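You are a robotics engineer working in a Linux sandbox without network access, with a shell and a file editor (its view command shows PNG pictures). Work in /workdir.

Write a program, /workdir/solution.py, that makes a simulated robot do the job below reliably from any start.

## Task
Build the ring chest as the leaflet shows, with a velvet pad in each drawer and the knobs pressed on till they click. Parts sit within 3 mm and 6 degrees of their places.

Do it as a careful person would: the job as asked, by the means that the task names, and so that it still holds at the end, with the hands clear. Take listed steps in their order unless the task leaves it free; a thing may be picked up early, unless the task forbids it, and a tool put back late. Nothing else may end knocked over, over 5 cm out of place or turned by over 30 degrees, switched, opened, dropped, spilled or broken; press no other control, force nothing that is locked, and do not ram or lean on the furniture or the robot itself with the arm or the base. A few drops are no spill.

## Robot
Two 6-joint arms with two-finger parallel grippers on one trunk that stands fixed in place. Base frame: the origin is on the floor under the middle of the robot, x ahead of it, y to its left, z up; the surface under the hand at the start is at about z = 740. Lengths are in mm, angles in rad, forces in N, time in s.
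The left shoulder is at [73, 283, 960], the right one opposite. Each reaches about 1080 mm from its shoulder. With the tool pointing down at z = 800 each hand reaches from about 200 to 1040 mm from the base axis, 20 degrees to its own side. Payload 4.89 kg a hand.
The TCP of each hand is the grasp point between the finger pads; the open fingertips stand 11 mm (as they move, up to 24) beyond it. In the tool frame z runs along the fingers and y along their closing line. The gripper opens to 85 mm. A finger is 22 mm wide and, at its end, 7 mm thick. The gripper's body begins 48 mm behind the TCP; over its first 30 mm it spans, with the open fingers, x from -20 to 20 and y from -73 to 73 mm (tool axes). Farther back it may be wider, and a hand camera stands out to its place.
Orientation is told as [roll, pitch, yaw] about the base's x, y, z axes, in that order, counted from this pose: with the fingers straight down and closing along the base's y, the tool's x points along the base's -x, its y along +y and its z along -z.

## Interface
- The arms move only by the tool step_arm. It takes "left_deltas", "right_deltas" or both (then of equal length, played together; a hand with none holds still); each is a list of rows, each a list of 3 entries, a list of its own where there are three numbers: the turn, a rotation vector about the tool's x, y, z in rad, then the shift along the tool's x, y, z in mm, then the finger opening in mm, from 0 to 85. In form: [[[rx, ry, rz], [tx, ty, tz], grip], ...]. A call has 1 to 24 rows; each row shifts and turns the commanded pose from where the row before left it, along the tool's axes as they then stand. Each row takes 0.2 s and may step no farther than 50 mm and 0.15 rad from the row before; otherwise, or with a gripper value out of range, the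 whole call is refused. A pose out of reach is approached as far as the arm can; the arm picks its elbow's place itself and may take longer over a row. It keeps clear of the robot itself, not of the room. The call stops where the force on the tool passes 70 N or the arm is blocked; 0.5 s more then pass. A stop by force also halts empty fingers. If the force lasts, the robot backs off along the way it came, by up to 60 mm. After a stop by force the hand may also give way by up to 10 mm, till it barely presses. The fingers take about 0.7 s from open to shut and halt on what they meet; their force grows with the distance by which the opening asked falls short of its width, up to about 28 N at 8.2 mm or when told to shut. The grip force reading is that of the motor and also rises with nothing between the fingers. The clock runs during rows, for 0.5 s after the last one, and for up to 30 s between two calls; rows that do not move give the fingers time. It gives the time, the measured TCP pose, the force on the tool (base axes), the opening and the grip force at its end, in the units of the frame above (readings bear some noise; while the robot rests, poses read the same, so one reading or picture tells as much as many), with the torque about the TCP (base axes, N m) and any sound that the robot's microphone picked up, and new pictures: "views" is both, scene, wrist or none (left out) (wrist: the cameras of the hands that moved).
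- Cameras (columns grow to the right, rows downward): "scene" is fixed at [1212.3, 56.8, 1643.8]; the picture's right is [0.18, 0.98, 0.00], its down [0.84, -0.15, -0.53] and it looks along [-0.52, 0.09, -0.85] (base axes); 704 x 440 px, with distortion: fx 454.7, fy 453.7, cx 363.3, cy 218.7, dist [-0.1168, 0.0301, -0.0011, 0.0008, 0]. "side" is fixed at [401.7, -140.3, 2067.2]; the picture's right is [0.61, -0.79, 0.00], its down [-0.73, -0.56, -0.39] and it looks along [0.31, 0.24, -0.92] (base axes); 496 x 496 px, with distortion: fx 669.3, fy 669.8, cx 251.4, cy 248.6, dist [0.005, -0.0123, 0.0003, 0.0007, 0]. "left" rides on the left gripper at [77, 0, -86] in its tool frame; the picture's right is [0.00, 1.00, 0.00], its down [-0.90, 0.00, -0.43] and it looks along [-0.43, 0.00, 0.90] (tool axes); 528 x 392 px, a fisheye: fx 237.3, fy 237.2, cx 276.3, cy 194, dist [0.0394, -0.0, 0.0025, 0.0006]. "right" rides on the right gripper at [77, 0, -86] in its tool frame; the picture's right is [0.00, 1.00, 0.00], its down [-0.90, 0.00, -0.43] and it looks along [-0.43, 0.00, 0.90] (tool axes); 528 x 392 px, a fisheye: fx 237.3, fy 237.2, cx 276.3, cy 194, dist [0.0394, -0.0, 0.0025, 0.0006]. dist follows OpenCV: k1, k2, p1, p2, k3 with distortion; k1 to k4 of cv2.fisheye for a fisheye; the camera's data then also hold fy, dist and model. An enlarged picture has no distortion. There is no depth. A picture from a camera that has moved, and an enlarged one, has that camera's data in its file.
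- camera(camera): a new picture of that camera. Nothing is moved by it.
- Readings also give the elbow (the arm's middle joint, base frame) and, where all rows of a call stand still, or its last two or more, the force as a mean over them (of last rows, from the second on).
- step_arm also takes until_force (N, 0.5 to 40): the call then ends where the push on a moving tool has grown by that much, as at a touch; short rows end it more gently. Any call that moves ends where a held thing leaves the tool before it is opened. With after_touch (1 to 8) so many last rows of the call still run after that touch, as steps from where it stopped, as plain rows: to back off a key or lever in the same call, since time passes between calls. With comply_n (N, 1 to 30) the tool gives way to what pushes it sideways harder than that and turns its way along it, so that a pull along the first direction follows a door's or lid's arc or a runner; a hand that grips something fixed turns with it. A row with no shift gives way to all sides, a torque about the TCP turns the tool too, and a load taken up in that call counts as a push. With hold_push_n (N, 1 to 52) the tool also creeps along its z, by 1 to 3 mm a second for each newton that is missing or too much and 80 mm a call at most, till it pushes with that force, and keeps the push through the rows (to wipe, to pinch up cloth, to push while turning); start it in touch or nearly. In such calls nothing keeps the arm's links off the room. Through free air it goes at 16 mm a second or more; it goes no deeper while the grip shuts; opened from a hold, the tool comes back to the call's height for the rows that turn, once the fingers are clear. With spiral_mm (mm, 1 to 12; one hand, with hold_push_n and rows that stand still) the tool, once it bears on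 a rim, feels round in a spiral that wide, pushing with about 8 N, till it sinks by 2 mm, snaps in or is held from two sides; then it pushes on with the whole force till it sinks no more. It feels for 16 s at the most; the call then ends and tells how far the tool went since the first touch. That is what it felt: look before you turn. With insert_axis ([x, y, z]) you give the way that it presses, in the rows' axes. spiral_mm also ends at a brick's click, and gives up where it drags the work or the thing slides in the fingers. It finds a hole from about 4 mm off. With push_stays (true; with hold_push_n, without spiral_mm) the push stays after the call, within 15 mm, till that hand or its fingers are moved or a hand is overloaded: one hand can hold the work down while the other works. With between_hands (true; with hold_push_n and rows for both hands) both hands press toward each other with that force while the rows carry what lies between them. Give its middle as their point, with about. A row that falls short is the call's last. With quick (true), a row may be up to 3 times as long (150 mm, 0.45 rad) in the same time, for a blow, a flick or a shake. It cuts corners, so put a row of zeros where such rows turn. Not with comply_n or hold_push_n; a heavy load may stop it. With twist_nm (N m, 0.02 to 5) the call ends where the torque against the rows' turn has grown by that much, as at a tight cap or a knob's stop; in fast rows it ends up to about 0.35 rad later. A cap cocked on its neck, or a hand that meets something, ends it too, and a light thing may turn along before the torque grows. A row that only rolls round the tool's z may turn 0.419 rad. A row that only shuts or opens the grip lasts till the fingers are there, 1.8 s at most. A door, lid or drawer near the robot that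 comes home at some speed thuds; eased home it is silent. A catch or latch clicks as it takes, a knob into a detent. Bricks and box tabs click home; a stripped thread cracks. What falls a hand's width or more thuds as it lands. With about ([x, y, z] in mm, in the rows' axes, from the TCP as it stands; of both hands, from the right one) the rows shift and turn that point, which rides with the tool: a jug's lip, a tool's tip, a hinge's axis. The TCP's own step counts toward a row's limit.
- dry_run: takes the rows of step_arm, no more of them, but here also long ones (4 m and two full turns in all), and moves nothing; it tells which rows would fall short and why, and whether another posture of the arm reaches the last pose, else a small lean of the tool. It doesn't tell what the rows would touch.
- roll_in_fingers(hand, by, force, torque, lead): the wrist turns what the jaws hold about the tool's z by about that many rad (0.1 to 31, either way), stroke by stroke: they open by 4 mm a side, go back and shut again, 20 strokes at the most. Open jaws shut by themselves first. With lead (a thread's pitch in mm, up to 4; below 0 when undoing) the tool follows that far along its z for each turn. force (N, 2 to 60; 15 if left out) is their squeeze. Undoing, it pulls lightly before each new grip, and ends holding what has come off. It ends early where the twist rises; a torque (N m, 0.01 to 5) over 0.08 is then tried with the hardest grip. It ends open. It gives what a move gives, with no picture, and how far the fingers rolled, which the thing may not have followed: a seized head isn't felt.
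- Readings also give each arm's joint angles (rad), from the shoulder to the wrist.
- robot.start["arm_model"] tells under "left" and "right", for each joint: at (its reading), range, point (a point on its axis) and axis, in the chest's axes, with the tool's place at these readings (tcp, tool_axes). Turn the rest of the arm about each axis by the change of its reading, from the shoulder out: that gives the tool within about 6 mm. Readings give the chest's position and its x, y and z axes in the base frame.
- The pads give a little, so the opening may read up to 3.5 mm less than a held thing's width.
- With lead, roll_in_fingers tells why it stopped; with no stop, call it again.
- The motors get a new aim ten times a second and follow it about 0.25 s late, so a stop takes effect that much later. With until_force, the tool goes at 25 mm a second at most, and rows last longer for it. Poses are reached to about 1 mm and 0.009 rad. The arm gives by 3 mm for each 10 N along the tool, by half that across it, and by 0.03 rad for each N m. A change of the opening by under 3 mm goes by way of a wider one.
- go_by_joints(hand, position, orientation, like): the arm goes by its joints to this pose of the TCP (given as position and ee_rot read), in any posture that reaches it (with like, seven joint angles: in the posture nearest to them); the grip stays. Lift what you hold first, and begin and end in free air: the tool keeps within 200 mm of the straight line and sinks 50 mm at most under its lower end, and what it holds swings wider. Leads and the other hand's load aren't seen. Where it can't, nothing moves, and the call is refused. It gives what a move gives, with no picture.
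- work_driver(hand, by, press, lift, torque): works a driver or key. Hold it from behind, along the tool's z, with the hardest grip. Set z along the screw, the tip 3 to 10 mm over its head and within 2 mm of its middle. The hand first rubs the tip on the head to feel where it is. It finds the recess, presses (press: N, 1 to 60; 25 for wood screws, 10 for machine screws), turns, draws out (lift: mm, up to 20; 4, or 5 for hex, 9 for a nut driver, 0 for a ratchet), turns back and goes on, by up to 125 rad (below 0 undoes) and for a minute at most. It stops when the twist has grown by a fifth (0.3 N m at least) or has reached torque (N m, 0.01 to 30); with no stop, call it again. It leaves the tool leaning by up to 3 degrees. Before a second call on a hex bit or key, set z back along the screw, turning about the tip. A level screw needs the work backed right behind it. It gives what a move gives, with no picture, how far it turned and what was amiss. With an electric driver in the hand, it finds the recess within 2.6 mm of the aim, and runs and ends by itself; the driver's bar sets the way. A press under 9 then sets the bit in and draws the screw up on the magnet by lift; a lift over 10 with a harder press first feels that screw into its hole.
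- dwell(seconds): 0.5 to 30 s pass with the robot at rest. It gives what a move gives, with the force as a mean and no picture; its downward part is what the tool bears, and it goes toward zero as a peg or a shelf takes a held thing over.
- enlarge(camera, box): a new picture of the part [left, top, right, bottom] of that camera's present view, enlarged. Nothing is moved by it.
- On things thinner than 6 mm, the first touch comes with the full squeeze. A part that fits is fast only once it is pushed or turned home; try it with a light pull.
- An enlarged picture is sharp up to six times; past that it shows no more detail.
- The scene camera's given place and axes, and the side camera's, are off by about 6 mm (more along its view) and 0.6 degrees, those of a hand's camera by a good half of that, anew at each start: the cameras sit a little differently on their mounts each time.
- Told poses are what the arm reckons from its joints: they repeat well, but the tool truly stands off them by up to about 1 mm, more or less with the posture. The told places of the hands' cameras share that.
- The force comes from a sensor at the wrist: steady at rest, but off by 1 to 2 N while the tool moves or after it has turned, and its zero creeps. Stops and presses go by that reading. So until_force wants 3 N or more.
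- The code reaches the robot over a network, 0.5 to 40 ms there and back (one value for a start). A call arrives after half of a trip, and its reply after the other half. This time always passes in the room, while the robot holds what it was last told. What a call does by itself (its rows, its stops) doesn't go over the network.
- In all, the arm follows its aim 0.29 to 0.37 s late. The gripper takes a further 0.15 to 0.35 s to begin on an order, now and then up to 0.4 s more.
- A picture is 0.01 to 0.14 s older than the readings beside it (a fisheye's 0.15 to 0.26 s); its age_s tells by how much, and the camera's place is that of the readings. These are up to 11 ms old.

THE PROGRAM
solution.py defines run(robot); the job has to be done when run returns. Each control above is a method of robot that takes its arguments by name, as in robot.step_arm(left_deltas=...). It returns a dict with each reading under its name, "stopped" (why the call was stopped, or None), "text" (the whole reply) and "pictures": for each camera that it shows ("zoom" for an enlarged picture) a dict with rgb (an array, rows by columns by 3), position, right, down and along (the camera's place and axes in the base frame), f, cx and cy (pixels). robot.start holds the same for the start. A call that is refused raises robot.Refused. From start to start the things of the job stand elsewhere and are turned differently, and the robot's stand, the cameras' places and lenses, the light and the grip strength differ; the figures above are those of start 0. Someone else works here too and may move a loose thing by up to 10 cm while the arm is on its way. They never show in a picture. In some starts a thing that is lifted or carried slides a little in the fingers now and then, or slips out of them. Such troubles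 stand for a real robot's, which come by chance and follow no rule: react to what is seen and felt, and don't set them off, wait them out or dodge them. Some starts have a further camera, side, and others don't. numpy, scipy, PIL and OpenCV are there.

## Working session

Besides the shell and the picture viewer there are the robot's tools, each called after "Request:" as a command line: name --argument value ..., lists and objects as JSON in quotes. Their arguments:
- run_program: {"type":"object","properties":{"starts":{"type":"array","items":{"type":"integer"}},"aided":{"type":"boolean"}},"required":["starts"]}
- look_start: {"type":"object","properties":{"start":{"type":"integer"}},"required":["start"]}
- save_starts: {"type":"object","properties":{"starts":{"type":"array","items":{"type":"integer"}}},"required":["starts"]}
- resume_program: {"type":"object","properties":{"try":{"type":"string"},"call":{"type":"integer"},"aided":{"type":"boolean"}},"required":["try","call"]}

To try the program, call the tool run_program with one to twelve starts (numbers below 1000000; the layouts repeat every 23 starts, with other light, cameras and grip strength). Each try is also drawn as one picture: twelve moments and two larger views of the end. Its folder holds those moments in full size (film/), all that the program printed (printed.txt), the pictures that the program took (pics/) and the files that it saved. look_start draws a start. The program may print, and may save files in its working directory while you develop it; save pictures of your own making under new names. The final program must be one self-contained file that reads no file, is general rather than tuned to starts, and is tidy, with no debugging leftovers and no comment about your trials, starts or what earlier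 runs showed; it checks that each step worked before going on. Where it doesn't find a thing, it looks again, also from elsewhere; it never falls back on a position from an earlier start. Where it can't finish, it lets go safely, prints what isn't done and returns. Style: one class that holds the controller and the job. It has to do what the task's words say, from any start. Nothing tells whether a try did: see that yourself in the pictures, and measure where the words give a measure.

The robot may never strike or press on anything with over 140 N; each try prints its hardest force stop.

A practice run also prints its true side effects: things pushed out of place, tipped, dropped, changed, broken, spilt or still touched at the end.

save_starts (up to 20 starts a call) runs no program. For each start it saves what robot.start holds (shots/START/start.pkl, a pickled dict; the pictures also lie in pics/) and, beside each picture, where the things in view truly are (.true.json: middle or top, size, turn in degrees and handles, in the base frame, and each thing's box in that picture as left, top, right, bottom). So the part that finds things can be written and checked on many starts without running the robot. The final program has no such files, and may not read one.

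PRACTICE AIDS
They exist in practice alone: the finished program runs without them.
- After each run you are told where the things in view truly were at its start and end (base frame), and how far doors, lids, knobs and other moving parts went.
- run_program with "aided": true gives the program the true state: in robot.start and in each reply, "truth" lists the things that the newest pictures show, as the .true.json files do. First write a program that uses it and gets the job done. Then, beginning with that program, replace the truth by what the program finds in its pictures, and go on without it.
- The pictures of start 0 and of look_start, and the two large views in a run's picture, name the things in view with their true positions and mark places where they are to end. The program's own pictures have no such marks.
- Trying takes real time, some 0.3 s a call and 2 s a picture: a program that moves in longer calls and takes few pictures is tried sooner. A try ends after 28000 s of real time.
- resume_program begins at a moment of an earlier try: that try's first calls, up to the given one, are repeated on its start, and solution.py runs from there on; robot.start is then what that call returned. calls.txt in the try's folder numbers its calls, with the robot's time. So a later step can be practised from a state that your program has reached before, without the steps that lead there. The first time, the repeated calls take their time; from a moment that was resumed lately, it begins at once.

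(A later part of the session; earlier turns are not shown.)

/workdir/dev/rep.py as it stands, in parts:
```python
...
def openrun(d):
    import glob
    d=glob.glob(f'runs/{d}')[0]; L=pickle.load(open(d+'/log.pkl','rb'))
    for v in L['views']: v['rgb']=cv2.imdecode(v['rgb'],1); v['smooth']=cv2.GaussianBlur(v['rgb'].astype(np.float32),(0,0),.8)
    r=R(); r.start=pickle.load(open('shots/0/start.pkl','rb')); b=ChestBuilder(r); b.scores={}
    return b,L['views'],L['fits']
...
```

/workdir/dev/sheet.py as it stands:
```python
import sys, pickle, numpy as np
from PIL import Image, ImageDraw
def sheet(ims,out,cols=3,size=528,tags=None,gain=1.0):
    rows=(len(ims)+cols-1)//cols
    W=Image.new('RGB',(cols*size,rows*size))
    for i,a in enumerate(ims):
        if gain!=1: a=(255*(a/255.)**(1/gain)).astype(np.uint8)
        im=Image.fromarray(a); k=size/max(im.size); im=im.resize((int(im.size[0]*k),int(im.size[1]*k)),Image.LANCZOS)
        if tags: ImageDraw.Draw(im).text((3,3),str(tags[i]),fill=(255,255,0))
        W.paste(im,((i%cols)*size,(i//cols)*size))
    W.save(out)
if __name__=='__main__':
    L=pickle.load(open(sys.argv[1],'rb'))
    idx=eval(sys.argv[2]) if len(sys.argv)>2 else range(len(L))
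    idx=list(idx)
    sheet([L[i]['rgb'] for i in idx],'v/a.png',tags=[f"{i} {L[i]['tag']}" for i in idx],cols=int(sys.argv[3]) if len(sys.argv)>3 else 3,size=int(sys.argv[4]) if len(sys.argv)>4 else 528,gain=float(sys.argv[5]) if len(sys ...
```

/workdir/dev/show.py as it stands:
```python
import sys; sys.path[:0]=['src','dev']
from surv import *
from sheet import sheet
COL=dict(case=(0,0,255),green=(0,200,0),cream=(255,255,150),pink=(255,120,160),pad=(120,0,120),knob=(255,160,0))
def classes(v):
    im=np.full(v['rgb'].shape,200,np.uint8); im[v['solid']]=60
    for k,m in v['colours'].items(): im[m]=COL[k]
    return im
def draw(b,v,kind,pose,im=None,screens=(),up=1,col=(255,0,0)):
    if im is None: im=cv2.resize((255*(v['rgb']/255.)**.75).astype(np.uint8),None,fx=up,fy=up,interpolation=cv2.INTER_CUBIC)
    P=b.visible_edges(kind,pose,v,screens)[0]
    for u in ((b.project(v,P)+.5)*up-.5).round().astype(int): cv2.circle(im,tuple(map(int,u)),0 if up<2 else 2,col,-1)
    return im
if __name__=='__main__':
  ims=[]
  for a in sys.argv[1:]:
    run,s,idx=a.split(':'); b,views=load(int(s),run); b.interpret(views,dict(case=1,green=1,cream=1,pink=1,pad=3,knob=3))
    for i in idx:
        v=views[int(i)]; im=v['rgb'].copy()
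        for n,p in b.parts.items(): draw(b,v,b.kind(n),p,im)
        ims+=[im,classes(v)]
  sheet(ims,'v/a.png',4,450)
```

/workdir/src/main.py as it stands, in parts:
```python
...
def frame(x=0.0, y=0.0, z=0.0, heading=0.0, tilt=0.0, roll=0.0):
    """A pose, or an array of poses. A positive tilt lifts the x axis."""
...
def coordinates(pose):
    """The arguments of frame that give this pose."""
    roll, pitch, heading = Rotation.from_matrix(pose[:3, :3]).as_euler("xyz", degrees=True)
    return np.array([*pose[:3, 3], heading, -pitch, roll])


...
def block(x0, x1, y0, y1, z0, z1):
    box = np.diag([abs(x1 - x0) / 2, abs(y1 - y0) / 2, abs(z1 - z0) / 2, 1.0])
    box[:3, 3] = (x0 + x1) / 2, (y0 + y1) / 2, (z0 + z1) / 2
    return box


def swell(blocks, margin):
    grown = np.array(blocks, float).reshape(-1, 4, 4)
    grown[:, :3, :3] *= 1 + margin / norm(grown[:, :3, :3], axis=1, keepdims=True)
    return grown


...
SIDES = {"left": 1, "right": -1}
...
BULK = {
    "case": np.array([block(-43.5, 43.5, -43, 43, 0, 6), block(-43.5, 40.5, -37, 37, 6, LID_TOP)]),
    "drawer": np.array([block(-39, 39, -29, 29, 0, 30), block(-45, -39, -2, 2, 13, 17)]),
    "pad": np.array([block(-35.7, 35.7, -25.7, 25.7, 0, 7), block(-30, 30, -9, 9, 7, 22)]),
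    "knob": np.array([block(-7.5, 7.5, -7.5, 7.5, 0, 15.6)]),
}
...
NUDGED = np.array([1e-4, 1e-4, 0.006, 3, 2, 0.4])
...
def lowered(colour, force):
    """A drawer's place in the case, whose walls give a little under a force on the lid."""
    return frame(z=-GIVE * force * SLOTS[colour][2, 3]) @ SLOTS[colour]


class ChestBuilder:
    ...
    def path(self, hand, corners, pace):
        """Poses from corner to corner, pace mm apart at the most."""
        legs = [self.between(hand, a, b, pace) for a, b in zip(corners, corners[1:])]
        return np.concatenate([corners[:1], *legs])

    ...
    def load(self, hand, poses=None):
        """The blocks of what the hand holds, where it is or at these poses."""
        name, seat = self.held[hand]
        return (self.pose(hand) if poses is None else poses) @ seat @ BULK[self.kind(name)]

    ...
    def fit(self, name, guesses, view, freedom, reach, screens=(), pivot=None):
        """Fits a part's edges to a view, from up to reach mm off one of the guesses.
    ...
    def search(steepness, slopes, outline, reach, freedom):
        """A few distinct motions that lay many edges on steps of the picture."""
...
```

```bash
cd /workdir; cat dev/ins.py; OMP_NUM_THREADS=1 python3 dev/ins.py '031*' | cut -c1-200 | head -120
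```

```text
import re,sys,glob
for d in sorted(sum([glob.glob('runs/'+a) for a in sys.argv[1:]],[])):
    L=open(d+'/printed.txt').read().split('\n'); print('--',d); on=False
    for l in L:
        if '=====' in l:
            on='drawer in the case' in l; col=l.split()[4]; case=dr=st=None
        if not on: continue
        f=lambda s:' '.join('%5.2f'%float(x) for x in re.findall(r'-?\d+\.\d*',s))
        m=re.search(r'(fit\d+) case \[\d+\] match (\S+) d (.*)',l)
        if m: case=m[1]+' '+m[2]+' '+f(m[3].split(']')[0])
        m=re.search(r'(fit\d+) drawer \[\d+\] match (\S+) d (.*)',l)
        if m: dr=m[1]+' '+m[2]
        m=re.search(r'settled (\d+) (.*)',l)
        if m: st=m[1]+' '+f(m[2])
        m=re.search(r'touch \w+ short \[(.*?)\] F (\[.*?\]) (\w+)',l)
        if m and st:
            s=[float(x) for x in m[1].split()]; print(col[:2],case,'|',dr,'|',st,'|','FAIL %.0f'%(47-sum(x*x for x in s)**.5) if m[3]=='True' else 'ok'); st=None
-- runs/031_start41
gr fit22 1.00 -0.82 -0.60 -0.01 | fit23 0.85 | 3  0.30 -0.06  0.04 -0.14 -0.25  0.08 | ok
cr fit39 0.95 -0.12 -0.03 -0.26 | fit40 0.83 | 1 -0.39  0.15 -0.15 -0.03 -0.05 -0.01 | ok
pi fit58 0.83  0.28 -0.45 -0.43 | fit59 0.85 | 6 -0.57  0.19 -0.06 -0.19  0.14  0.19 | ok
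-- runs/031_start44
gr fit21 1.00  0.29 -0.50  0.11 | fit22 0.77 | 2 -0.51 -0.15  0.26 -0.11  0.15 -0.18 | ok
cr fit37 1.00  0.37 -0.45 -0.02 | fit38 0.78 | 3  0.24  0.04 -0.20 -0.03 -0.15 -0.23 | ok
pi fit56 0.80  0.10 -0.25  0.01 | fit57 0.79 | 1  0.24  0.21  0.15  0.26  0.09  0.11 | ok
-- runs/031_start52
gr fit21 1.00  0.07 -0.08 -0.31 | fit22 0.79 | 1 -0.63 -0.03  0.09 -0.09 -0.07  0.03 | ok
cr fit38 1.00  0.37  0.13 -0.58 | fit39 0.81 | 7 -0.04 -0.10  0.43 -0.23 -0.05 -0.15 | ok
pi fit57 0.93  0.04  0.03 -0.43 | fit58 0.81 | 3  0.00 -0.15 -0.12 -0.03  0.01  0.01 | ok
-- runs/031_start53
gr fit26 1.00  0.23  0.27 -0.07 | fit27 0.75 | 1 -0.68 -0.19  0.15 -0.03 -0.23 -0.04 | ok
cr fit42 1.00  0.39 -0.05  0.07 | fit43 0.80 | 4  0.07  0.09 -0.17  0.04  0.32 -0.22 | ok
pi fit61 0.94  0.31  0.30  0.42 | fit62 0.88 | 3  0.35 -0.14  0.27 -0.15 -0.05  0.18 | FAIL 35
pi fit64 0.90 -0.93  0.12  0.12 | fit65 0.89 | 3  0.33  0.32 -0.05  0.00  0.01  0.15 | ok
-- runs/031_start54
gr fit21 1.00  0.17  0.64 -0.11 | fit22 0.77 | 5 -0.25 -0.05  0.14 -0.01  0.00  0.04 | FAIL 5
gr fit24 1.00  1.56  0.26 -0.20 | fit25 0.75 | 1 -0.29  0.16  0.04  0.12 -0.22  0.15 | FAIL 4
gr fit27 1.00 -0.09  0.21 -0.19 | fit28 0.76 | 1  0.38  0.31 -0.02  0.02 -0.11  0.01 | FAIL 4
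gr fit30 1.00  0.26 -0.20 -0.01 | fit31 0.75 | 3  0.45  0.24  0.00  0.22  0.11  0.18 | FAIL 6
gr fit33 1.00 -0.16  0.13 -0.23 | fit34 0.77 | 2 -0.20  0.03 -0.14  0.02 -0.19  0.05 | FAIL 4
gr fit36 1.00  0.10  0.17 -0.08 | fit37 0.74 | 1 -0.01 -0.16  0.06  0.13 -0.31  0.08 | FAIL 5
gr fit42 1.00 -0.59  0.59 -0.25 | fit43 0.76 | 8 -0.64  0.53  0.25  0.16 -0.06 -0.12 | ok
cr fit58 1.00  0.12  0.60 -0.13 | fit59 0.79 | 1 -0.45 -0.08  0.10  0.04  0.10  0.17 | ok
pi fit76 0.95  0.14  0.20 -0.15 | fit77 0.79 | 1  0.06 -0.20 -0.07  0.02 -0.15 -0.14 | ok
-- runs/031_start55
gr fit24 1.00 -0.48  0.36  0.01 | fit25 0.80 | 3  0.14  0.08 -0.04 -0.19 -0.00  0.18 | FAIL 5
gr fit27 1.00  0.34  0.16 -0.15 | fit28 0.78 | 3 -0.40 -0.07  0.35 -0.07 -0.06 -0.02 | FAIL 4
gr fit30 1.00  0.80  0.07 -0.48 | fit31 0.79 | 4 -0.16  0.16 -0.14  0.29 -0.01  0.10 | FAIL 4
gr fit33 1.00 -0.23  0.21 -0.32 | fit34 0.79 | 2  0.04 -0.26  0.25 -0.06 -0.11  0.11 | FAIL 32
gr fit36 1.00 -0.18 -0.24 -0.28 | fit37 0.78 | 5 -0.07  0.40 -0.12  0.30 -0.00 -0.09 | FAIL 6
gr fit39 1.00  1.20  1.02 -0.22 | fit40 0.78 | 5 -0.34 -0.03 -0.12 -0.18  0.29  0.19 | ok
cr fit55 1.00  0.31  0.07 -0.05 | fit56 0.80 | 3  0.43 -0.07 -0.15  0.11  0.21 -0.02 | ok
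pi fit73 0.93  0.31 -0.05 -0.68 | fit74 0.79 | 2  0.33 -0.32  0.10  0.06 -0.08  0.06 | ok
-- runs/031_start56
gr fit20 1.00 -0.04 -0.11 -0.06 | fit21 0.85 | 4  0.05  0.17 -0.13 -0.07  0.13 -0.38 | FAIL 5
gr fit23 0.99  1.44  0.09  0.09 | fit24 0.86 | 2 -0.38  0.02  0.16 -0.23 -0.17 -0.14 | FAIL 4
gr fit26 1.00 -0.00  0.11  0.06 | fit27 0.83 | 2  0.57  0.05  0.15 -0.07  0.12 -0.07 | FAIL 4
gr fit29 1.00 -0.34  0.11 -0.80 | fit30 0.86 | 3  0.12 -0.24 -0.23 -0.22 -0.01 -0.14 | FAIL 5
gr fit32 1.00  1.55  0.79  0.16 | fit33 0.83 | 7 -0.75 -0.03  0.10  0.13  0.22  0.19 | FAIL 9
gr fit35 0.98  1.56  1.65 -0.02 | fit36 0.85 | 5  0.48  0.00  0.13 -0.08  0.33  0.12 | FAIL 2
gr fit41 1.00 -0.16  0.10  0.04 | fit42 0.76 | 3 -0.13  0.12  0.18 -0.16  0.13  0.11 | FAIL 4
gr fit44 1.00  0.68  0.45 -0.18 | fit45 0.76 | 2 -0.50  0.12  0.07  0.17  0.20  0.16 | ok
cr fit60 1.00  0.52 -0.41 -0.18 | fit61 0.90 | 3  0.36  0.30  0.00  0.18  0.11  0.18 | ok
pi fit79 0.94  0.52  0.08 -0.40 | fit80 0.79 | 3 -0.07 -0.04  0.09 -0.18 -0.01  0.09 | ok
-- runs/031_start57
gr fit21 1.00 -0.00 -0.39 -0.63 | fit22 0.71 | 5  0.59 -0.40  0.04  0.00 -0.08 -0.15 | ok
cr fit37 1.00  0.03 -0.34 -0.55 | fit38 0.79 | 4 -0.26  0.01  0.18  0.00  0.20  0.12 | ok
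pi fit56 0.87 -0.18  0.41 -0.59 | fit57 0.77 | 4  0.92 -0.08 -0.03  0.03 -0.01 -0.07 | ok
-- runs/031_start58
gr fit21 1.00  0.04  0.04 -0.64 | fit22 0.77 | 2  0.05  0.05  0.08  0.04 -0.04 -0.12 | ok
cr fit37 1.00  0.54  0.37 -0.50 | fit38 0.80 | 5  0.11  0.11  0.35 -0.04 -0.01  0.01 | FAIL 4
cr fit40 1.00  1.63  0.08 -0.36 | fit41 0.79 | 3 -0.22  0.30  0.31  0.05 -0.00 -0.03 | ok
pi fit59 0.93 -0.10 -0.20 -0.39 | fit60 0.80 | 3  0.29  0.10 -0.10  0.10 -0.05  0.00 | ok
-- runs/031_start59
gr fit21 0.99 -0.05  0.00 -0.39 | fit22 0.74 | 2  0.25  0.10 -0.06 -0.14 -0.14 -0.03 | ok
cr fit38 0.98  0.24 -0.26 -0.28 | fit39 0.76 | 2  0.05  0.26  0.11  0.08 -0.31 -0.02 | ok
pi fit57 0.89  0.17  0.01 -0.37 | fit58 0.79 | 2 -0.08  0.32  0.07 -0.02  0.08  0.02 | ok
-- runs/031_start60
gr fit21 1.00 -0.12  0.15  0.17 | fit22 0.77 | 1 -0.75  0.05  0.22  0.00  0.14  0.34 | ok
cr fit37 1.00 -0.14 -0.19  0.19 | fit38 0.79 | 4 -0.08 -0.19 -0.14 -0.11  0.10  0.06 | ok
pi fit55 0.96  0.12  0.03 -0.25 | fit56 0.79 | 3 -0.05 -0.04 -0.08  0.00  0.22 -0.00 | FAIL 34
pi fit58 0.99  0.13 -0.18 -0.03 | fit59 0.79 | 2 -0.21 -0.00 -0.27 -0.02 -0.06  0.14 | ok
-- runs/031_start61
gr fit21 0.99 -0.20 -0.23  0.10 | fit22 0.77 | 5 -0.44  0.01  0.34  0.15 -0.09 -0.12 | ok
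cr fit37 0.79  0.22 -0.30 -0.01 | fit38 0.72 | 2  0.21  0.12  0.18  0.14  0.05 -0.24 | ok
pi fit55 0.96 -0.83 -0.42  0.19 | fit56 0.75 | 2 -0.24 -0.21 -0.10 -0.12 -0.05 -0.06 | FAIL 5
pi fit58 0.94  2.40  0.16 -0.02 | fit59 0.77 | 3 -0.44  0.00  0.06 -0.18  0.26  0.14 | ok
```

```bash
cd /workdir; grep -n "=====\|Trouble" runs/031_start54/printed.txt | head -40; cat dev/rep.py
```

```text
13:#38 t=76.7 ===== the pad in the green drawer 126
26:#66 t=138.1 ===== the green drawer in the case 215
69:Trouble: the green drawer meets something on its way in
73:#147 t=303.4 ===== the green drawer in the case 551
91:#195 t=417.2 ===== the pad in the cream drawer 720
104:#224 t=485.6 ===== the cream drawer in the case 823
125:#266 t=587.7 ===== the pad in the pink drawer 977
138:#294 t=651.8 ===== the pink drawer in the case 1071
162:#336 t=757.3 ===== the knob on the green drawer 1265
196:#380 t=879.6 ===== the knob on the cream drawer 1497
230:#421 t=994.4 ===== the knob on the pink drawer 1746
import sys,pickle; sys.path[:0]=['src','dev']
from main import *
from show import draw,classes
from sheet import sheet
np.set_printoptions(precision=2,suppress=True,linewidth=160)
class R: Refused=ZeroDivisionError
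def openrun(d):
    import glob
    d=glob.glob(f'runs/{d}')[0]; L=pickle.load(open(d+'/log.pkl','rb'))
    for v in L['views']: v['rgb']=cv2.imdecode(v['rgb'],1); v['smooth']=cv2.GaussianBlur(v['rgb'].astype(np.float32),(0,0),.8)
    r=R(); r.start=pickle.load(open('shots/0/start.pkl','rb')); b=ChestBuilder(r); b.scores={}
    return b,L['views'],L['fits']
def screens_of(f):
    return f['a'][2] if len(f['a'])>2 else f['k'].get('screens',())
def refit(b,V,f):
    b.hold=f.get('hold',0); b.closed=f.get('closed',set()); b.knobbed=f.get('knobbed',set()); b.mount=dict(f['mount0']); b.level=dict(f['level']); return b.fit(f['kind'],f['pose'],V[f['views'][0]],*f['a'],**f['k'])
if __name__=='__main__':
    b,V,F=openrun(sys.argv[1]); ims=[]; tags=[]; args=sys.argv[2:]; again='re' in args
    up=2
    for a in args:
        if a=='re': continue
        if a[0]=='v': ims.append((255*(V[int(a[1:])]['rgb']/255.)**.75).astype(np.uint8)); tags.append(a); continue
        f=F[int(a)]; b.mount=dict(f['mount']); b.level=dict(f['level']); out=f['out']; b.hold=f.get('hold',0); b.closed=f.get('closed',set()); b.knobbed=f.get('knobbed',set())
        if again: out=refit(b,V,f); print(a,out[1],(inv(f['out'][0])@out[0])[:3,3])
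        for i in f['views']: ims.append(draw(b,V[i],f['kind'],out[0],screens=screens_of(f),up=up)); tags.append(f"fit{a} v{i} {out[1]:.2f}")
    n=len(ims); sheet(ims,'v/a.png',min(n,2 if n<5 else 3 if n<10 else 4),{1:1056,2:800,3:700,4:700}.get(n,528 if n<10 else 400),tags)
```

```bash
cd /workdir; sed -n 1,92p runs/031_start54/printed.txt | cut -c1-220
```

```text
#10 t=17.0 survey [0, 3] case(787,179,-27) green(729,327,-6) cream(702,442,20) pink(941,287,-8) pad0(849,-168,-5) pad1(702,-167,78) pad2(886,31,14) knob0(903,162,-0) knob1(877,220,-0) knob2(632,-47,0) min 0.80 
#19 t=38.2   fit1 drawer [4] match 0.91 d [2.51 2.92 0.94] [-0.    0.24 -0.18]
#19 t=38.2   fit2 drawer [5] match 0.90 d [-0.34  1.36  0.13] [-0.27  0.12 -0.24]
#19 t=38.2   fit3 drawer [6] match 0.98 d [ 0.58 -1.21  1.38] [-0.21 -0.24 -0.11]
#19 t=38.2   fit4 drawer [7] match 0.95 d [0.71 1.41 1.7 ] [-0.25  0.05 -0.07]
#19 t=38.2   mount [-75.42  -2.49  85.94] [-1.43  0.85  2.35] [-0.05  0.15 -0.04] level 740.13 rms 0.080
#28 t=56.6   fit5 pad [8] match 0.92 d [-0.56  1.24 -0.28] [-0.1  -0.2   0.05]
#28 t=56.6   fit6 pad [9] match 0.75 d [-0.61 -0.5  -0.55] [ 0.16 -0.08  0.16]
#28 t=56.6   fit7 pad [10] match 0.96 d [ 0.77 -1.2  -0.55] [ 0.11  0.13 -0.03]
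#28 t=56.6   fit8 pad [11] match 0.96 d [-0.73 -0.49 -0.1 ] [ 0.19 -0.11 -0.12]
#28 t=56.6   mount [-77.71   2.64  85.05] [ 2.34 -0.35  0.22] [-0.1  -0.26  0.02] level 739.52 rms 0.046
#38 t=76.7 survey [12, 15] case(789,178,-27) green(732,326,-6) cream(704,440,20) pink(944,287,-8) pad0(850,-167,-5) pad1(703,-165,78) pad2(887,32,14) knob0(903,163,-0) knob1(878,220,-0) knob2(633,-45,0) min 0.81 
#38 t=76.7 ===== the pad in the green drawer 126
#38 t=76.7 pick left pad 2 [882.95  31.15 774.47  13.66  12.     0.  ]
#42 t=90.9   fit10 pad 2 [16] match 0.87 d [0.27 0.01 0.29] [-0.    0.    0.18]
#44 t=94.5    touch left short [-0.05 -0.2   0.08] F [-0.6, -0.5, 0.7] False 
#46 t=97.8     lifted, width 18.0 True
#49 t=106.7   fit11 pad [17] match 0.88 d [ 0.09  0.06 -0.75] [-0.09  0.25  0.04]
#49 t=106.7   fit12 green [17] match 0.91 d [-0.16  1.04 -0.08] [-0.    0.   -0.01]
#50 t=111.6   settled 1 [ 0.31 -0.52  0.43] [ 0.02 -0.07  0.01]
#51 t=111.6   fit13 pad [18] match 0.82 d [-0.09 -0.    0.27] [-0.2  -0.12  0.07]
#52 t=114.9    touch left short [0.31 0.47 0.67] F [0.8, -0.7, 2.3] False 
#55 t=118.0   fit14 green [19] match 0.85 d [ 0.04 -0.01 -0.08] [-0.    0.    0.05]
#55 t=118.0   fit15 pad [19] match 0.76 d [-0.37 -0.61  0.57] [-0.5   0.22 -0.01]
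#66 t=138.1 survey [20, 23] case(789,179,-27) green(731,327,-6) cream(704,441,20) pink(944,287,-8) pad0(850,-167,-5) pad1(702,-166,78) knob0(903,163,-0) knob1(878,221,0) knob2(633,-45,0) min 0.82 {'green'}
#66 t=138.1 ===== the green drawer in the case 215
#66 t=138.1 pick left case [789.4  178.73 849.42 -27.    -0.    -0.  ]
#69 t=149.2   fit17 case [24] match 0.99 d [0.35 0.52 0.04] [-0.    0.    0.04]
#71 t=152.9    touch left short [-0.03 -0.05  0.03] F [-0.2, 0.3, -0.4] False 
#73 t=156.1     lifted, width 72.8 True
#73 t=156.1 put left [780.   140.   740.72 -45.    -0.     0.  ]
#75 t=161.0    touch left short [0.21 0.78 1.08] F [0.0, 0.4, 1.1] True 
#79 t=166.0   fit18 case [25] match 0.99 d [-0.15  0.51  0.03] [-0.25  0.02 -0.42]
#79 t=166.0 pick left green [704.36 329.36 765.28  -5.98  25.    -0.  ]
#82 t=170.5   fit19 green [26] match 0.90 d [0.05 1.06 0.08] [-0.    0.    0.01]
#84 t=173.9    touch left short [0.62 0.35 0.02] F [0.0, 0.2, 0.0] False 
#86 t=177.1     lifted, width 58.0 True
#91 t=192.2    touch right short [ 5.01 -0.08 10.02] F [0.6, -0.3, 1.0] True [0.6, -0.3, -0.2]
#93 t=195.9   fit20 drawer [27] match 0.76 d [-0.4   0.19 -0.48] [-0.36  0.12  0.34]
#93 t=195.9   fit21 case [27] match 1.00 d [ 0.17  0.64 -0.11] [-0.   -0.    0.04]
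#98 t=211.7   settled 5 [-0.25 -0.05  0.14] [-0.01  0.    0.04]
#99 t=211.7   fit22 drawer [28] match 0.77 d [-0.01  0.03  0.02] [-0.06  0.01  0.  ]
#100 t=213.8    touch left short [-37.76   0.49  17.95] F [0.3, -0.3, 0.1] True [0.3, -2.1, 8.9]
#102 t=215.6   fit23 drawer [29] match 0.77 d [ 0.02 -0.03 -0.01] [ 0.03 -0.01 -0.  ]
#102 t=215.6   fit24 case [29] match 1.00 d [ 1.56  0.26 -0.2 ] [ 0.   -0.   -0.05]
#103 t=219.5   settled 1 [-0.29  0.16  0.04] [ 0.12 -0.22  0.15]
#104 t=219.5   fit25 drawer [30] match 0.75 d [-0.01  0.02  0.  ] [-0.02  0.01  0.01]
#105 t=221.5    touch left short [-38.94   0.03  18.42] F [-0.3, 0.1, -1.4] True [0.9, -2.4, 9.4]
#107 t=223.3   fit26 drawer [31] match 0.77 d [ 0.01 -0.02  0.  ] [ 0.03 -0.01 -0.  ]
#107 t=223.3   fit27 case [31] match 1.00 d [-0.09  0.21 -0.19] [ 0.   -0.   -0.01]
#108 t=227.6   settled 1 [ 0.38  0.31 -0.02] [ 0.02 -0.11  0.01]
#109 t=227.6   fit28 drawer [32] match 0.76 d [-0.01  0.03  0.01] [-0.02  0.01 -0.01]
#110 t=229.5    touch left short [-38.68   0.28  18.61] F [0.3, 0.5, -0.4] True [0.7, -2.4, 8.8]
#112 t=231.3   fit29 drawer [33] match 0.76 d [ 0.02 -0.03 -0.  ] [ 0.01 -0.01  0.01]
#112 t=231.3   fit30 case [33] match 1.00 d [ 0.26 -0.2  -0.01] [ 0.   -0.   -0.01]
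#115 t=241.4   settled 3 [0.45 0.24 0.  ] [0.22 0.11 0.18]
#116 t=241.4   fit31 drawer [34] match 0.75 d [-0.01  0.03 -0.  ] [-0.    0.01 -0.  ]
#117 t=243.6    touch left short [-37.11  -0.01  17.34] F [0.3, -0.6, 0.0] True [0.6, -2.9, 9.4]
#119 t=245.4   fit32 drawer [35] match 0.77 d [-0.   -0.02  0.01] [ 0.01 -0.02 -0.  ]
#119 t=245.4   fit33 case [35] match 1.00 d [-0.16  0.13 -0.23] [-0.   -0.    0.02]
#121 t=253.0   settled 2 [-0.2   0.03 -0.14] [ 0.02 -0.19  0.05]
#122 t=253.0   fit34 drawer [36] match 0.77 d [ 0.01  0.03 -0.  ] [-0.01  0.   -0.  ]
#123 t=255.0    touch left short [-38.7   -0.19  17.68] F [0.5, 0.8, 0.0] True [1.8, -1.2, 8.5]
#125 t=256.8   fit35 drawer [37] match 0.75 d [ 0.01 -0.02  0.  ] [ 0.02 -0.01  0.01]
#125 t=256.8   fit36 case [37] match 1.00 d [ 0.1   0.17 -0.08] [-0.   -0.    0.03]
#126 t=260.8   settled 1 [-0.01 -0.16  0.06] [ 0.13 -0.31  0.08]
#127 t=260.8   fit37 drawer [38] match 0.74 d [-0.01  0.03 -0.  ] [-0.01  0.01 -0.  ]
#128 t=263.0    touch left short [-38.21  -0.06  18.25] F [1.0, -0.8, -0.4] True [2.2, -3.1, 8.5]
Trouble: the green drawer meets something on its way in
#132 t=273.9 put left [731.46 327.59 740.22  -5.98  -0.    -0.  ]
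#134 t=281.3    touch left short [1.05 0.55 0.59] F [-0.4, 0.6, 2.7] False 
#147 t=303.4 survey [39, 42] case(783,138,-45) green(731,326,-6) cream(704,440,21) pink(944,287,-8) pad0(850,-167,-5) pad1(702,-166,78) knob0(903,162,0) knob1(877,220,-0) knob2(633,-45,0) min 0.79 {'green'}
#147 t=303.4 ===== the green drawer in the case 551
#150 t=314.6   fit39 case [43] match 1.00 d [-0.42  0.43  0.02] [-0.21  0.01 -0.18]
#150 t=314.6 pick left green [704.04 328.93 765.04  -6.    25.    -0.  ]
#153 t=318.9   fit40 green [44] match 0.90 d [ 1.1   1.89 -0.08] [-0.   -0.   -0.11]
#155 t=322.5    touch left short [ 0.44  0.1  -0.15] F [0.5, -0.6, 0.0] False 
#157 t=325.6     lifted, width 58.0 True
#161 t=339.1    touch right short [ 3.91 -0.37 10.75] F [-0.2, 0.7, 0.6] True [0.8, -0.1, -0.9]
#163 t=342.8   fit41 drawer [45] match 0.76 d [-0.68  0.07 -0.2 ] [-0.16  0.22 -0.08]
#163 t=342.8   fit42 case [45] match 1.00 d [-0.59  0.59 -0.25] [-0.   -0.    0.08]
#171 t=365.7   settled 8 [-0.64  0.53  0.25] [ 0.16 -0.06 -0.12]
#172 t=365.7   fit43 drawer [46] match 0.76 d [0.01 0.04 0.02] [-0.05  0.01  0.05]
#173 t=371.8    touch left short [-1.19  0.05  1.38] F [0.7, -0.3, -0.5] False [-2.3, -0.5, 8.8]
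#178 t=381.9    touch left short [-1.63 -0.01  1.73] F [-0.4, 0.0, 0.6] True [-0.8, -0.9, 9.4]
#185 t=395.9   fit44 case [47] match 1.00 d [ 1.37  0.03 -0.12] [ 0.04 -0.02  0.11]
#185 t=395.9   fit45 green [47] match 0.77 d [-0.26  0.31  0.08] [-0.01  0.    0.45]
#185 t=395.9   fit46 knob [47] match 0.32 d [-0.24  0.18  0.2 ] [-0. -0.  0.]
#185 t=395.9   proud 0.3 green
#195 t=417.2 survey [48, 51] case(784,137,-45) cream(704,440,21) pink(945,288,-8) pad0(850,-168,-5) pad1(702,-166,78) knob0(903,162,0) knob1(879,221,-0) knob2(633,-45,0) min 0.80 
#195 t=417.2 ===== the pad in the cream drawer 720
#195 t=417.2 pick left pad 1 [ 702.34 -165.99  772.64   77.7    -0.     -0.  ]
```

```bash
cd /workdir; sed -n 1,5p runs/031_start54/calls.txt | cut -c1-200; sed -n 78,100p runs/031_start54/calls.txt | cut -c1-200; ls shots/0 shots/0/pics; python3 -c "
import json;d=json.load(open('shots/0/pics/000_scene.true.json'));print(json.dumps(d)[:1800])"
```

```text
1 2.5 s step_arm
2 5.2 s step_arm
3 5.2 s enlarge
4 7.7 s step_arm
5 7.7 s enlarge
78 166.0 s step_arm
79 166.0 s enlarge
80 168.0 s step_arm
81 170.5 s step_arm
82 170.5 s enlarge
83 171.9 s step_arm
84 173.9 s step_arm
85 175.4 s step_arm
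86 177.1 s step_arm
87 182.3 s step_arm
88 184.0 s step_arm
89 188.9 s step_arm
90 190.3 s step_arm
91 192.2 s step_arm
92 195.9 s step_arm
93 195.9 s enlarge
94 200.2 s step_arm
95 203.1 s step_arm
96 206.0 s step_arm
97 208.8 s step_arm
98 211.7 s step_arm
99 211.7 s enlarge
100 213.8 s step_arm
shots/0:
pics
start.pkl

shots/0/pics:
000_left.json
000_left.png
000_left.true.json
000_right.json
000_right.png
000_right.true.json
000_scene.json
000_scene.png
000_scene.true.json
000_side.json
000_side.png
000_side.true.json
{"time_s": 0.0, "things": [{"name": "ring chest case", "centre": [856.0, 200.0, 796.0], "size": [86.0, 87.0, 111.0], "yaw": -97.0, "tilt": 0, "foot_top_z": [740.0, 851.0], "box": [379, 244, 426, 308]}, {"name": "ring drawer", "centre": [874.0, 354.0, 755.0], "size": [58.0, 30.0, 84.0], "yaw": -123.0, "tilt": 90, "foot_top_z": [740.0, 770.0], "box": [454, 258, 493, 305]}, {"name": "velvet ring pad", "centre": [788.0, -19.0, 751.0], "size": [51.0, 71.0, 22.0], "yaw": -13.0, "tilt": 0, "foot_top_z": [740.0, 762.0], "box": [276, 263, 312, 287]}, {"name": "ring drawer", "centre": [713.0, 536.0, 755.0], "size": [58.0, 30.0, 84.0], "yaw": -85.0, "tilt": 90, "foot_top_z": [740.0, 770.0], "box": [508, 187, 548, 226]}, {"name": "velvet ring pad", "centre": [676.0, 221.0, 751.0], "size": [51.0, 71.0, 22.0], "yaw": 135.0, "tilt": 0, "foot_top_z": [740.0, 762.0], "box": [374, 201, 412, 231]}, {"name": "ring drawer", "centre": [834.0, 479.0, 755.0], "size": [58.0, 30.0, 84.0], "yaw": -97.0, "tilt": 90, "foot_top_z": [740.0, 770.0], "box": [505, 237, 542, 275]}, {"name": "velvet ring pad", "centre": [966.0, -77.0, 751.0], "size": [51.0, 71.0, 22.0], "yaw": 90.0, "tilt": 0, "foot_top_z": [740.0, 762.0], "box": [261, 340, 290, 381]}, {"name": "brass drawer knob", "centre":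 [707.0, 299.0, 748.0], "size": [15.0, 15.0, 16.0], "yaw": 171.0, "tilt": 0, "foot_top_z": [740.0, 756.0], "box": [425, 216, 432, 224]}, {"name": "brass drawer knob", "centre": [881.0, 52.0, 748.0], "size": [15.0, 15.0, 16.0], "yaw": 122.0, "tilt": 0, "foot_top_z": [740.0, 756.0], "box": [330, 305, 337, 313]}, {"name": "brass drawer knob", "centre": [834.0, 111.0, 748.0], "size": [15.0, 15.0, 16.0], "yaw": 30.0, "tilt": 0, "foot_top_z": [740.0, 756.0], "box": [354, 280, 361, 288]}]}
```

```bash
cd /workdir; OMP_NUM_THREADS=1 python3 dev/rep.py '031_start54' 24 25 42 43
```

```text
(no output)
```

View /workdir/v/a.png

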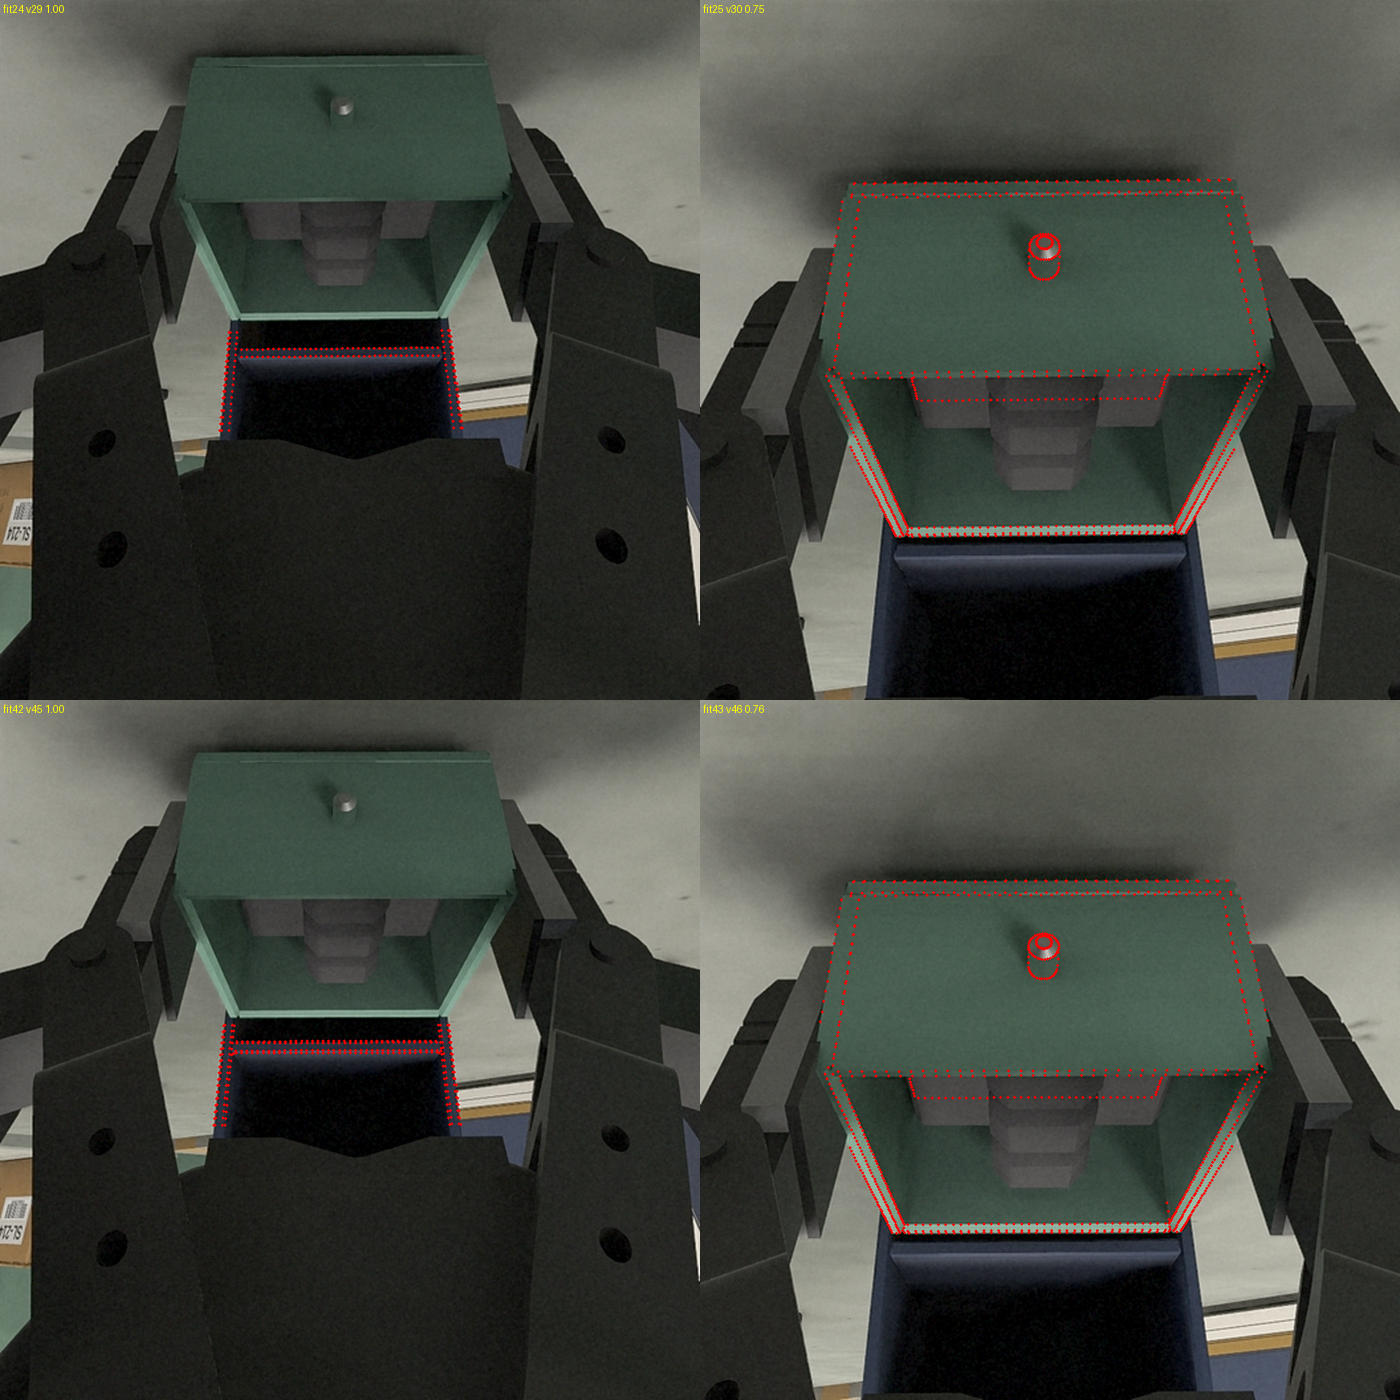

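```bash
cd /workdir; ls runs/*/log.pkl | wc -l; ls -d runs/0* | cut -d_ -f1 | uniq -c | tr '\n' ' '; nproc; cat > dev/ins2.py <<'EOF'
import re,sys,glob,pickle
sys.path[:0]=['src','dev']
from rep import *
from multiprocessing import Pool
def one(d):
    L=open(d+'/printed.txt').read().split('\n'); on=False; out=[]
    b,V,F=openrun(d.split('/')[1]); 
    log=pickle.load(open(d+'/log.pkl','rb')); st0=log['start']
    gain={h:160/np.percentile(st0['pictures'][h]['rgb'].mean(2),75) for h in SIDES}
    for v in V: v['smooth']=v['smooth']*np.float32(gain[v['hand']])
    for l in L:
        if '=====' in l:
            on='drawer in the case' in l; col=l.split()[4]; case=dr=st=None; k=0
        if not on: continue
        m=re.search(r'fit(\d+) case \[',l)
        if m: case=int(m[1])
        m=re.search(r'fit(\d+) drawer \[',l)
        if m: dr=int(m[1])
        if 'settled' in l: st=1
        m=re.search(r'touch \w+ short \[(.*?)\] F (\[.*?\]) (\w+)',l)
        if m and st:
            s=np.array([float(x) for x in m[1].split()]); went=47-norm(s) if m[3]=='True' else 47; st=None
            fc,fd=F[case],F[dr]; b.mount=dict(fd['mount']); b.level=dict(fd['level']); b.hold=fd.get('hold',0); b.closed=fd.get('closed',set()); b.knobbed=set()
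            C=fc['out'][0]; D=fd['out'][0]; v=V[fd['views'][0]]
            b.parts={'case':C}; b.leaflet=np.zeros((0,4,4))
            scr=swell(np.concatenate([D@BULK['drawer'],C@block(-40,34,-28.8,28.8,7,105)[None]]),1.0)
            C2,mt=b.fit('case',C,v,NUDGED,2,scr)
            tail=lambda C:(inv(C@lowered(col,b.hold))@D@frame(39,0,15))[:3,3]-[0,0,15]
            rel=coordinates(inv(C@lowered(col,b.hold))@D)
            out.append(dict(run=d,col=col,k=k,went=went,t1=tail(C),t2=tail(C2),mt=mt,ang=rel[3:],lev=C[2,3]-b.level[v['hand']],level=b.level[v['hand']],view=v['id'],C=C,C2=C2,D=D,pose=v['pose'],mount=b.mount[v['hand']],case=case,dr=dr)); k+=1
    return out
if __name__=='__main__':
    ds=[d for d in sorted(sum([glob.glob('runs/'+a) for a in sys.argv[1:]],[])) if glob.glob(d+'/log.pkl')]
    with Pool(4) as p: R=sum(p.map(one,ds),[])
    pickle.dump(R,open('/tmp/ins.pkl','wb'))
    for r in R:
        if r['went']<44 or r['k']: print(r['run'][5:],r['col'][:2],r['k'],'%2.0f'%r['went'],r['t1'],r['t2'],'%.2f'%r['mt'],r['ang'],'%.2f %.2f'%(r['lev'],r['level']))
    print(len(R))
EOF
time OMP_NUM_THREADS=1 python3 dev/ins2.py '025*' '031*' 2>&1 | cut -c1-160
```

```text
78
      1 runs/003       1 runs/004       1 runs/005       1 runs/006       1 runs/007       1 runs/008      12 runs/009      12 runs/010       1 runs/011       1 runs/012       1 runs/013       1 runs/014       1 runs/015       1 runs/016       1 runs/017       1 runs/018       6 runs/019      12 runs/020       1 runs/021       1 runs/022       1 runs/023       1 runs/024      12 runs/025       1 runs/030      12 runs/031 2
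025_start43 pi 0  3 [-43.    -0.06   0.84] [-42.85  -0.14   0.77] 0.87 [-0.12  0.02  0.13] 0.00 738.36
025_start43 pi 1 47 [-42.56  -0.32   0.68] [-42.98  -0.26   0.76] 0.85 [-0.18  0.08  0.05] -0.17 738.36
025_start48 gr 0  5 [-42.85  -0.15   0.78] [-42.9   -0.3    0.88] 1.00 [-0.36  0.02 -0.2 ] -0.09 739.89
025_start48 gr 1 47 [-43.65  -0.09   0.23] [-43.65  -0.09   0.29] 1.00 [-0.03 -0.23  0.08] -0.04 739.89
031_start53 pi 0 35 [-42.62   0.08   0.87] [-42.13   0.03   0.96] 0.88 [ 0.22  0.07 -0.17] 0.42 740.58
031_start53 pi 1 47 [-42.63   0.44   0.53] [-42.39   0.64   0.64] 0.87 [ 0.16  0.02 -0.01] 0.12 740.58
031_start54 gr 0  5 [-43.26   0.02   0.69] [-43.15  -0.05   0.77] 1.00 [ 0.04 -0.02 -0.06] -0.12 740.13
031_start54 gr 1  4 [-43.36   0.27   0.74] [-43.63   0.19   0.75] 1.00 [0.16 0.21 0.09] -0.20 740.13
031_start54 gr 2  4 [-42.66   0.33   1.21] [-43.1    0.49   1.29] 1.00 [-0.   0.1  0. ] -0.19 740.13
031_start54 gr 3  6 [-42.53   0.33  -0.13] [-42.73   0.16   0.1 ] 1.00 [ 0.17 -0.12  0.22] -0.01 740.13
031_start54 gr 4  4 [-43.25   0.69   0.53] [-43.77   0.68   0.62] 1.00 [0.05 0.18 0.01] -0.23 740.13
031_start54 gr 5  5 [-43.1   -0.71   0.81] [-43.57  -0.79   0.91] 1.00 [0.08 0.3  0.12] -0.08 740.13
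031_start55 gr 0  5 [-42.91   0.25   0.5 ] [-43.23   0.18   0.95] 1.00 [ 0.18 -0.06 -0.15] 0.01 739.80
031_start55 gr 1  4 [-43.45  -0.06   0.92] [-43.67  -0.08   1.2 ] 1.00 [-0.01 -0.   -0.05] -0.15 739.80
031_start55 gr 2  4 [-43.2    0.15   1.  ] [-43.28   0.15   0.86] 1.00 [ 0.1  -0.05  0.29] -0.48 739.80
031_start55 gr 3 32 [-43.04  -0.17   0.27] [-43.3   -0.14  -0.04] 1.00 [ 0.11  0.06 -0.09] -0.32 739.80
031_start55 gr 4  6 [-43.05   0.89   0.45] [-43.41   0.69   0.41] 1.00 [-0.08  0.01  0.29] -0.28 739.80
031_start55 gr 5 47 [-43.24  -0.43   0.25] [-43.67  -0.53   0.46] 1.00 [ 0.2  -0.28 -0.19] -0.22 739.80
031_start56 gr 0  5 [-42.91  -0.04   0.41] [-43.39  -0.31   0.27] 1.00 [-0.37 -0.07 -0.06] -0.06 739.32
031_start56 gr 1  4 [-43.44   0.02   0.9 ] [-43.65  -0.25   1.02] 1.00 [-0.13  0.21 -0.2 ] 0.09 739.32
031_start56 gr 2  4 [-42.46   0.04   1.24] [-42.65   0.24   1.4 ] 1.00 [-0.07 -0.11 -0.05] 0.06 739.32
031_start56 gr 3  5 [-42.93  -0.24  -0.26] [-44.09  -0.61  -1.06] 1.00 [-0.13  0.01 -0.2 ] -0.80 739.32
031_start56 gr 4  9 [-43.7    0.7    0.58] [-44.14   0.88   0.79] 0.93 [ 0.2  -0.16  0.16] 0.16 739.32
031_start56 gr 5  2 [-42.45  -0.46   0.5 ] [-43.23  -0.77   0.53] 0.80 [ 0.13 -0.3  -0.04] -0.02 739.32
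031_start56 gr 0  4 [-43.12   0.24   0.66] [-43.33   0.3    0.71] 1.00 [ 0.1  -0.14 -0.15] 0.04 739.32
031_start56 gr 1 47 [-43.45   0.22   0.51] [-44.09   0.36   0.58] 0.99 [ 0.17 -0.2   0.16] -0.18 739.32
031_start58 cr 0  4 [-42.86   0.16   0.94] [-43.04   0.29   1.12] 1.00 [ 0.03  0.04 -0.02] -0.50 739.38
031_start58 cr 1 47 [-43.17   0.29   0.89] [-43.29   0.52   1.06] 1.00 [-0.02  0.04  0.1 ] -0.36 739.38
031_start60 pi 0 34 [-42.96  -0.04   0.33] [-43.08   0.25   0.05] 0.88 [ 0.   -0.21  0.01] -0.25 739.76
031_start60 pi 1 47 [-43.2    0.1    0.32] [-42.98  -0.18   0.31] 0.93 [ 0.15  0.06 -0.03] -0.03 739.76
031_start61 pi 0  5 [-43.27  -0.22   0.5 ] [-43.75  -0.54   0.65] 0.88 [-0.06  0.05 -0.14] 0.19 739.06
031_start61 pi 1 47 [-43.36   0.15   0.48] [-43.71   0.05   0.63] 0.91 [ 0.15 -0.23 -0.14] -0.02 739.06
90
real	0m44.932s
user	1m19.235s
sys	0m3.908s
```

```bash
cd /workdir; cat > /tmp/pl.py <<'EOF'
import pickle,numpy as np,cv2
R=pickle.load(open('/tmp/ins.pkl','rb'))
im=np.full((560,1500,3),255,np.uint8)
for j,c in enumerate(['green','cream','pink']):
    ox=250+500*j; oy=400
    cv2.line(im,(ox,20),(ox,540),(200,200,200)); cv2.line(im,(ox-220,oy),(ox+220,oy),(200,200,200))
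    cv2.rectangle(im,(ox-140,oy-280),(ox+140,oy),(150,150,150)); cv2.putText(im,c,(ox-200,30),0,.8,(0,0,0))
    for r in R:
        if r['col']!=c: continue
        y,z=r['t1'][1:]; p=(int(ox+200*y),int(oy-200*z))
        col=(0,160,0) if r['went']>44 else (0,160,255) if r['went']>15 else (0,0,255)
        cv2.circle(im,p,5,col,-1); cv2.putText(im,r['run'][-2:],(p[0]+5,p[1]),0,.4,col)
cv2.imwrite('v/a.png',im)
EOF
python3 /tmp/pl.py
```

```text
(no output)
```

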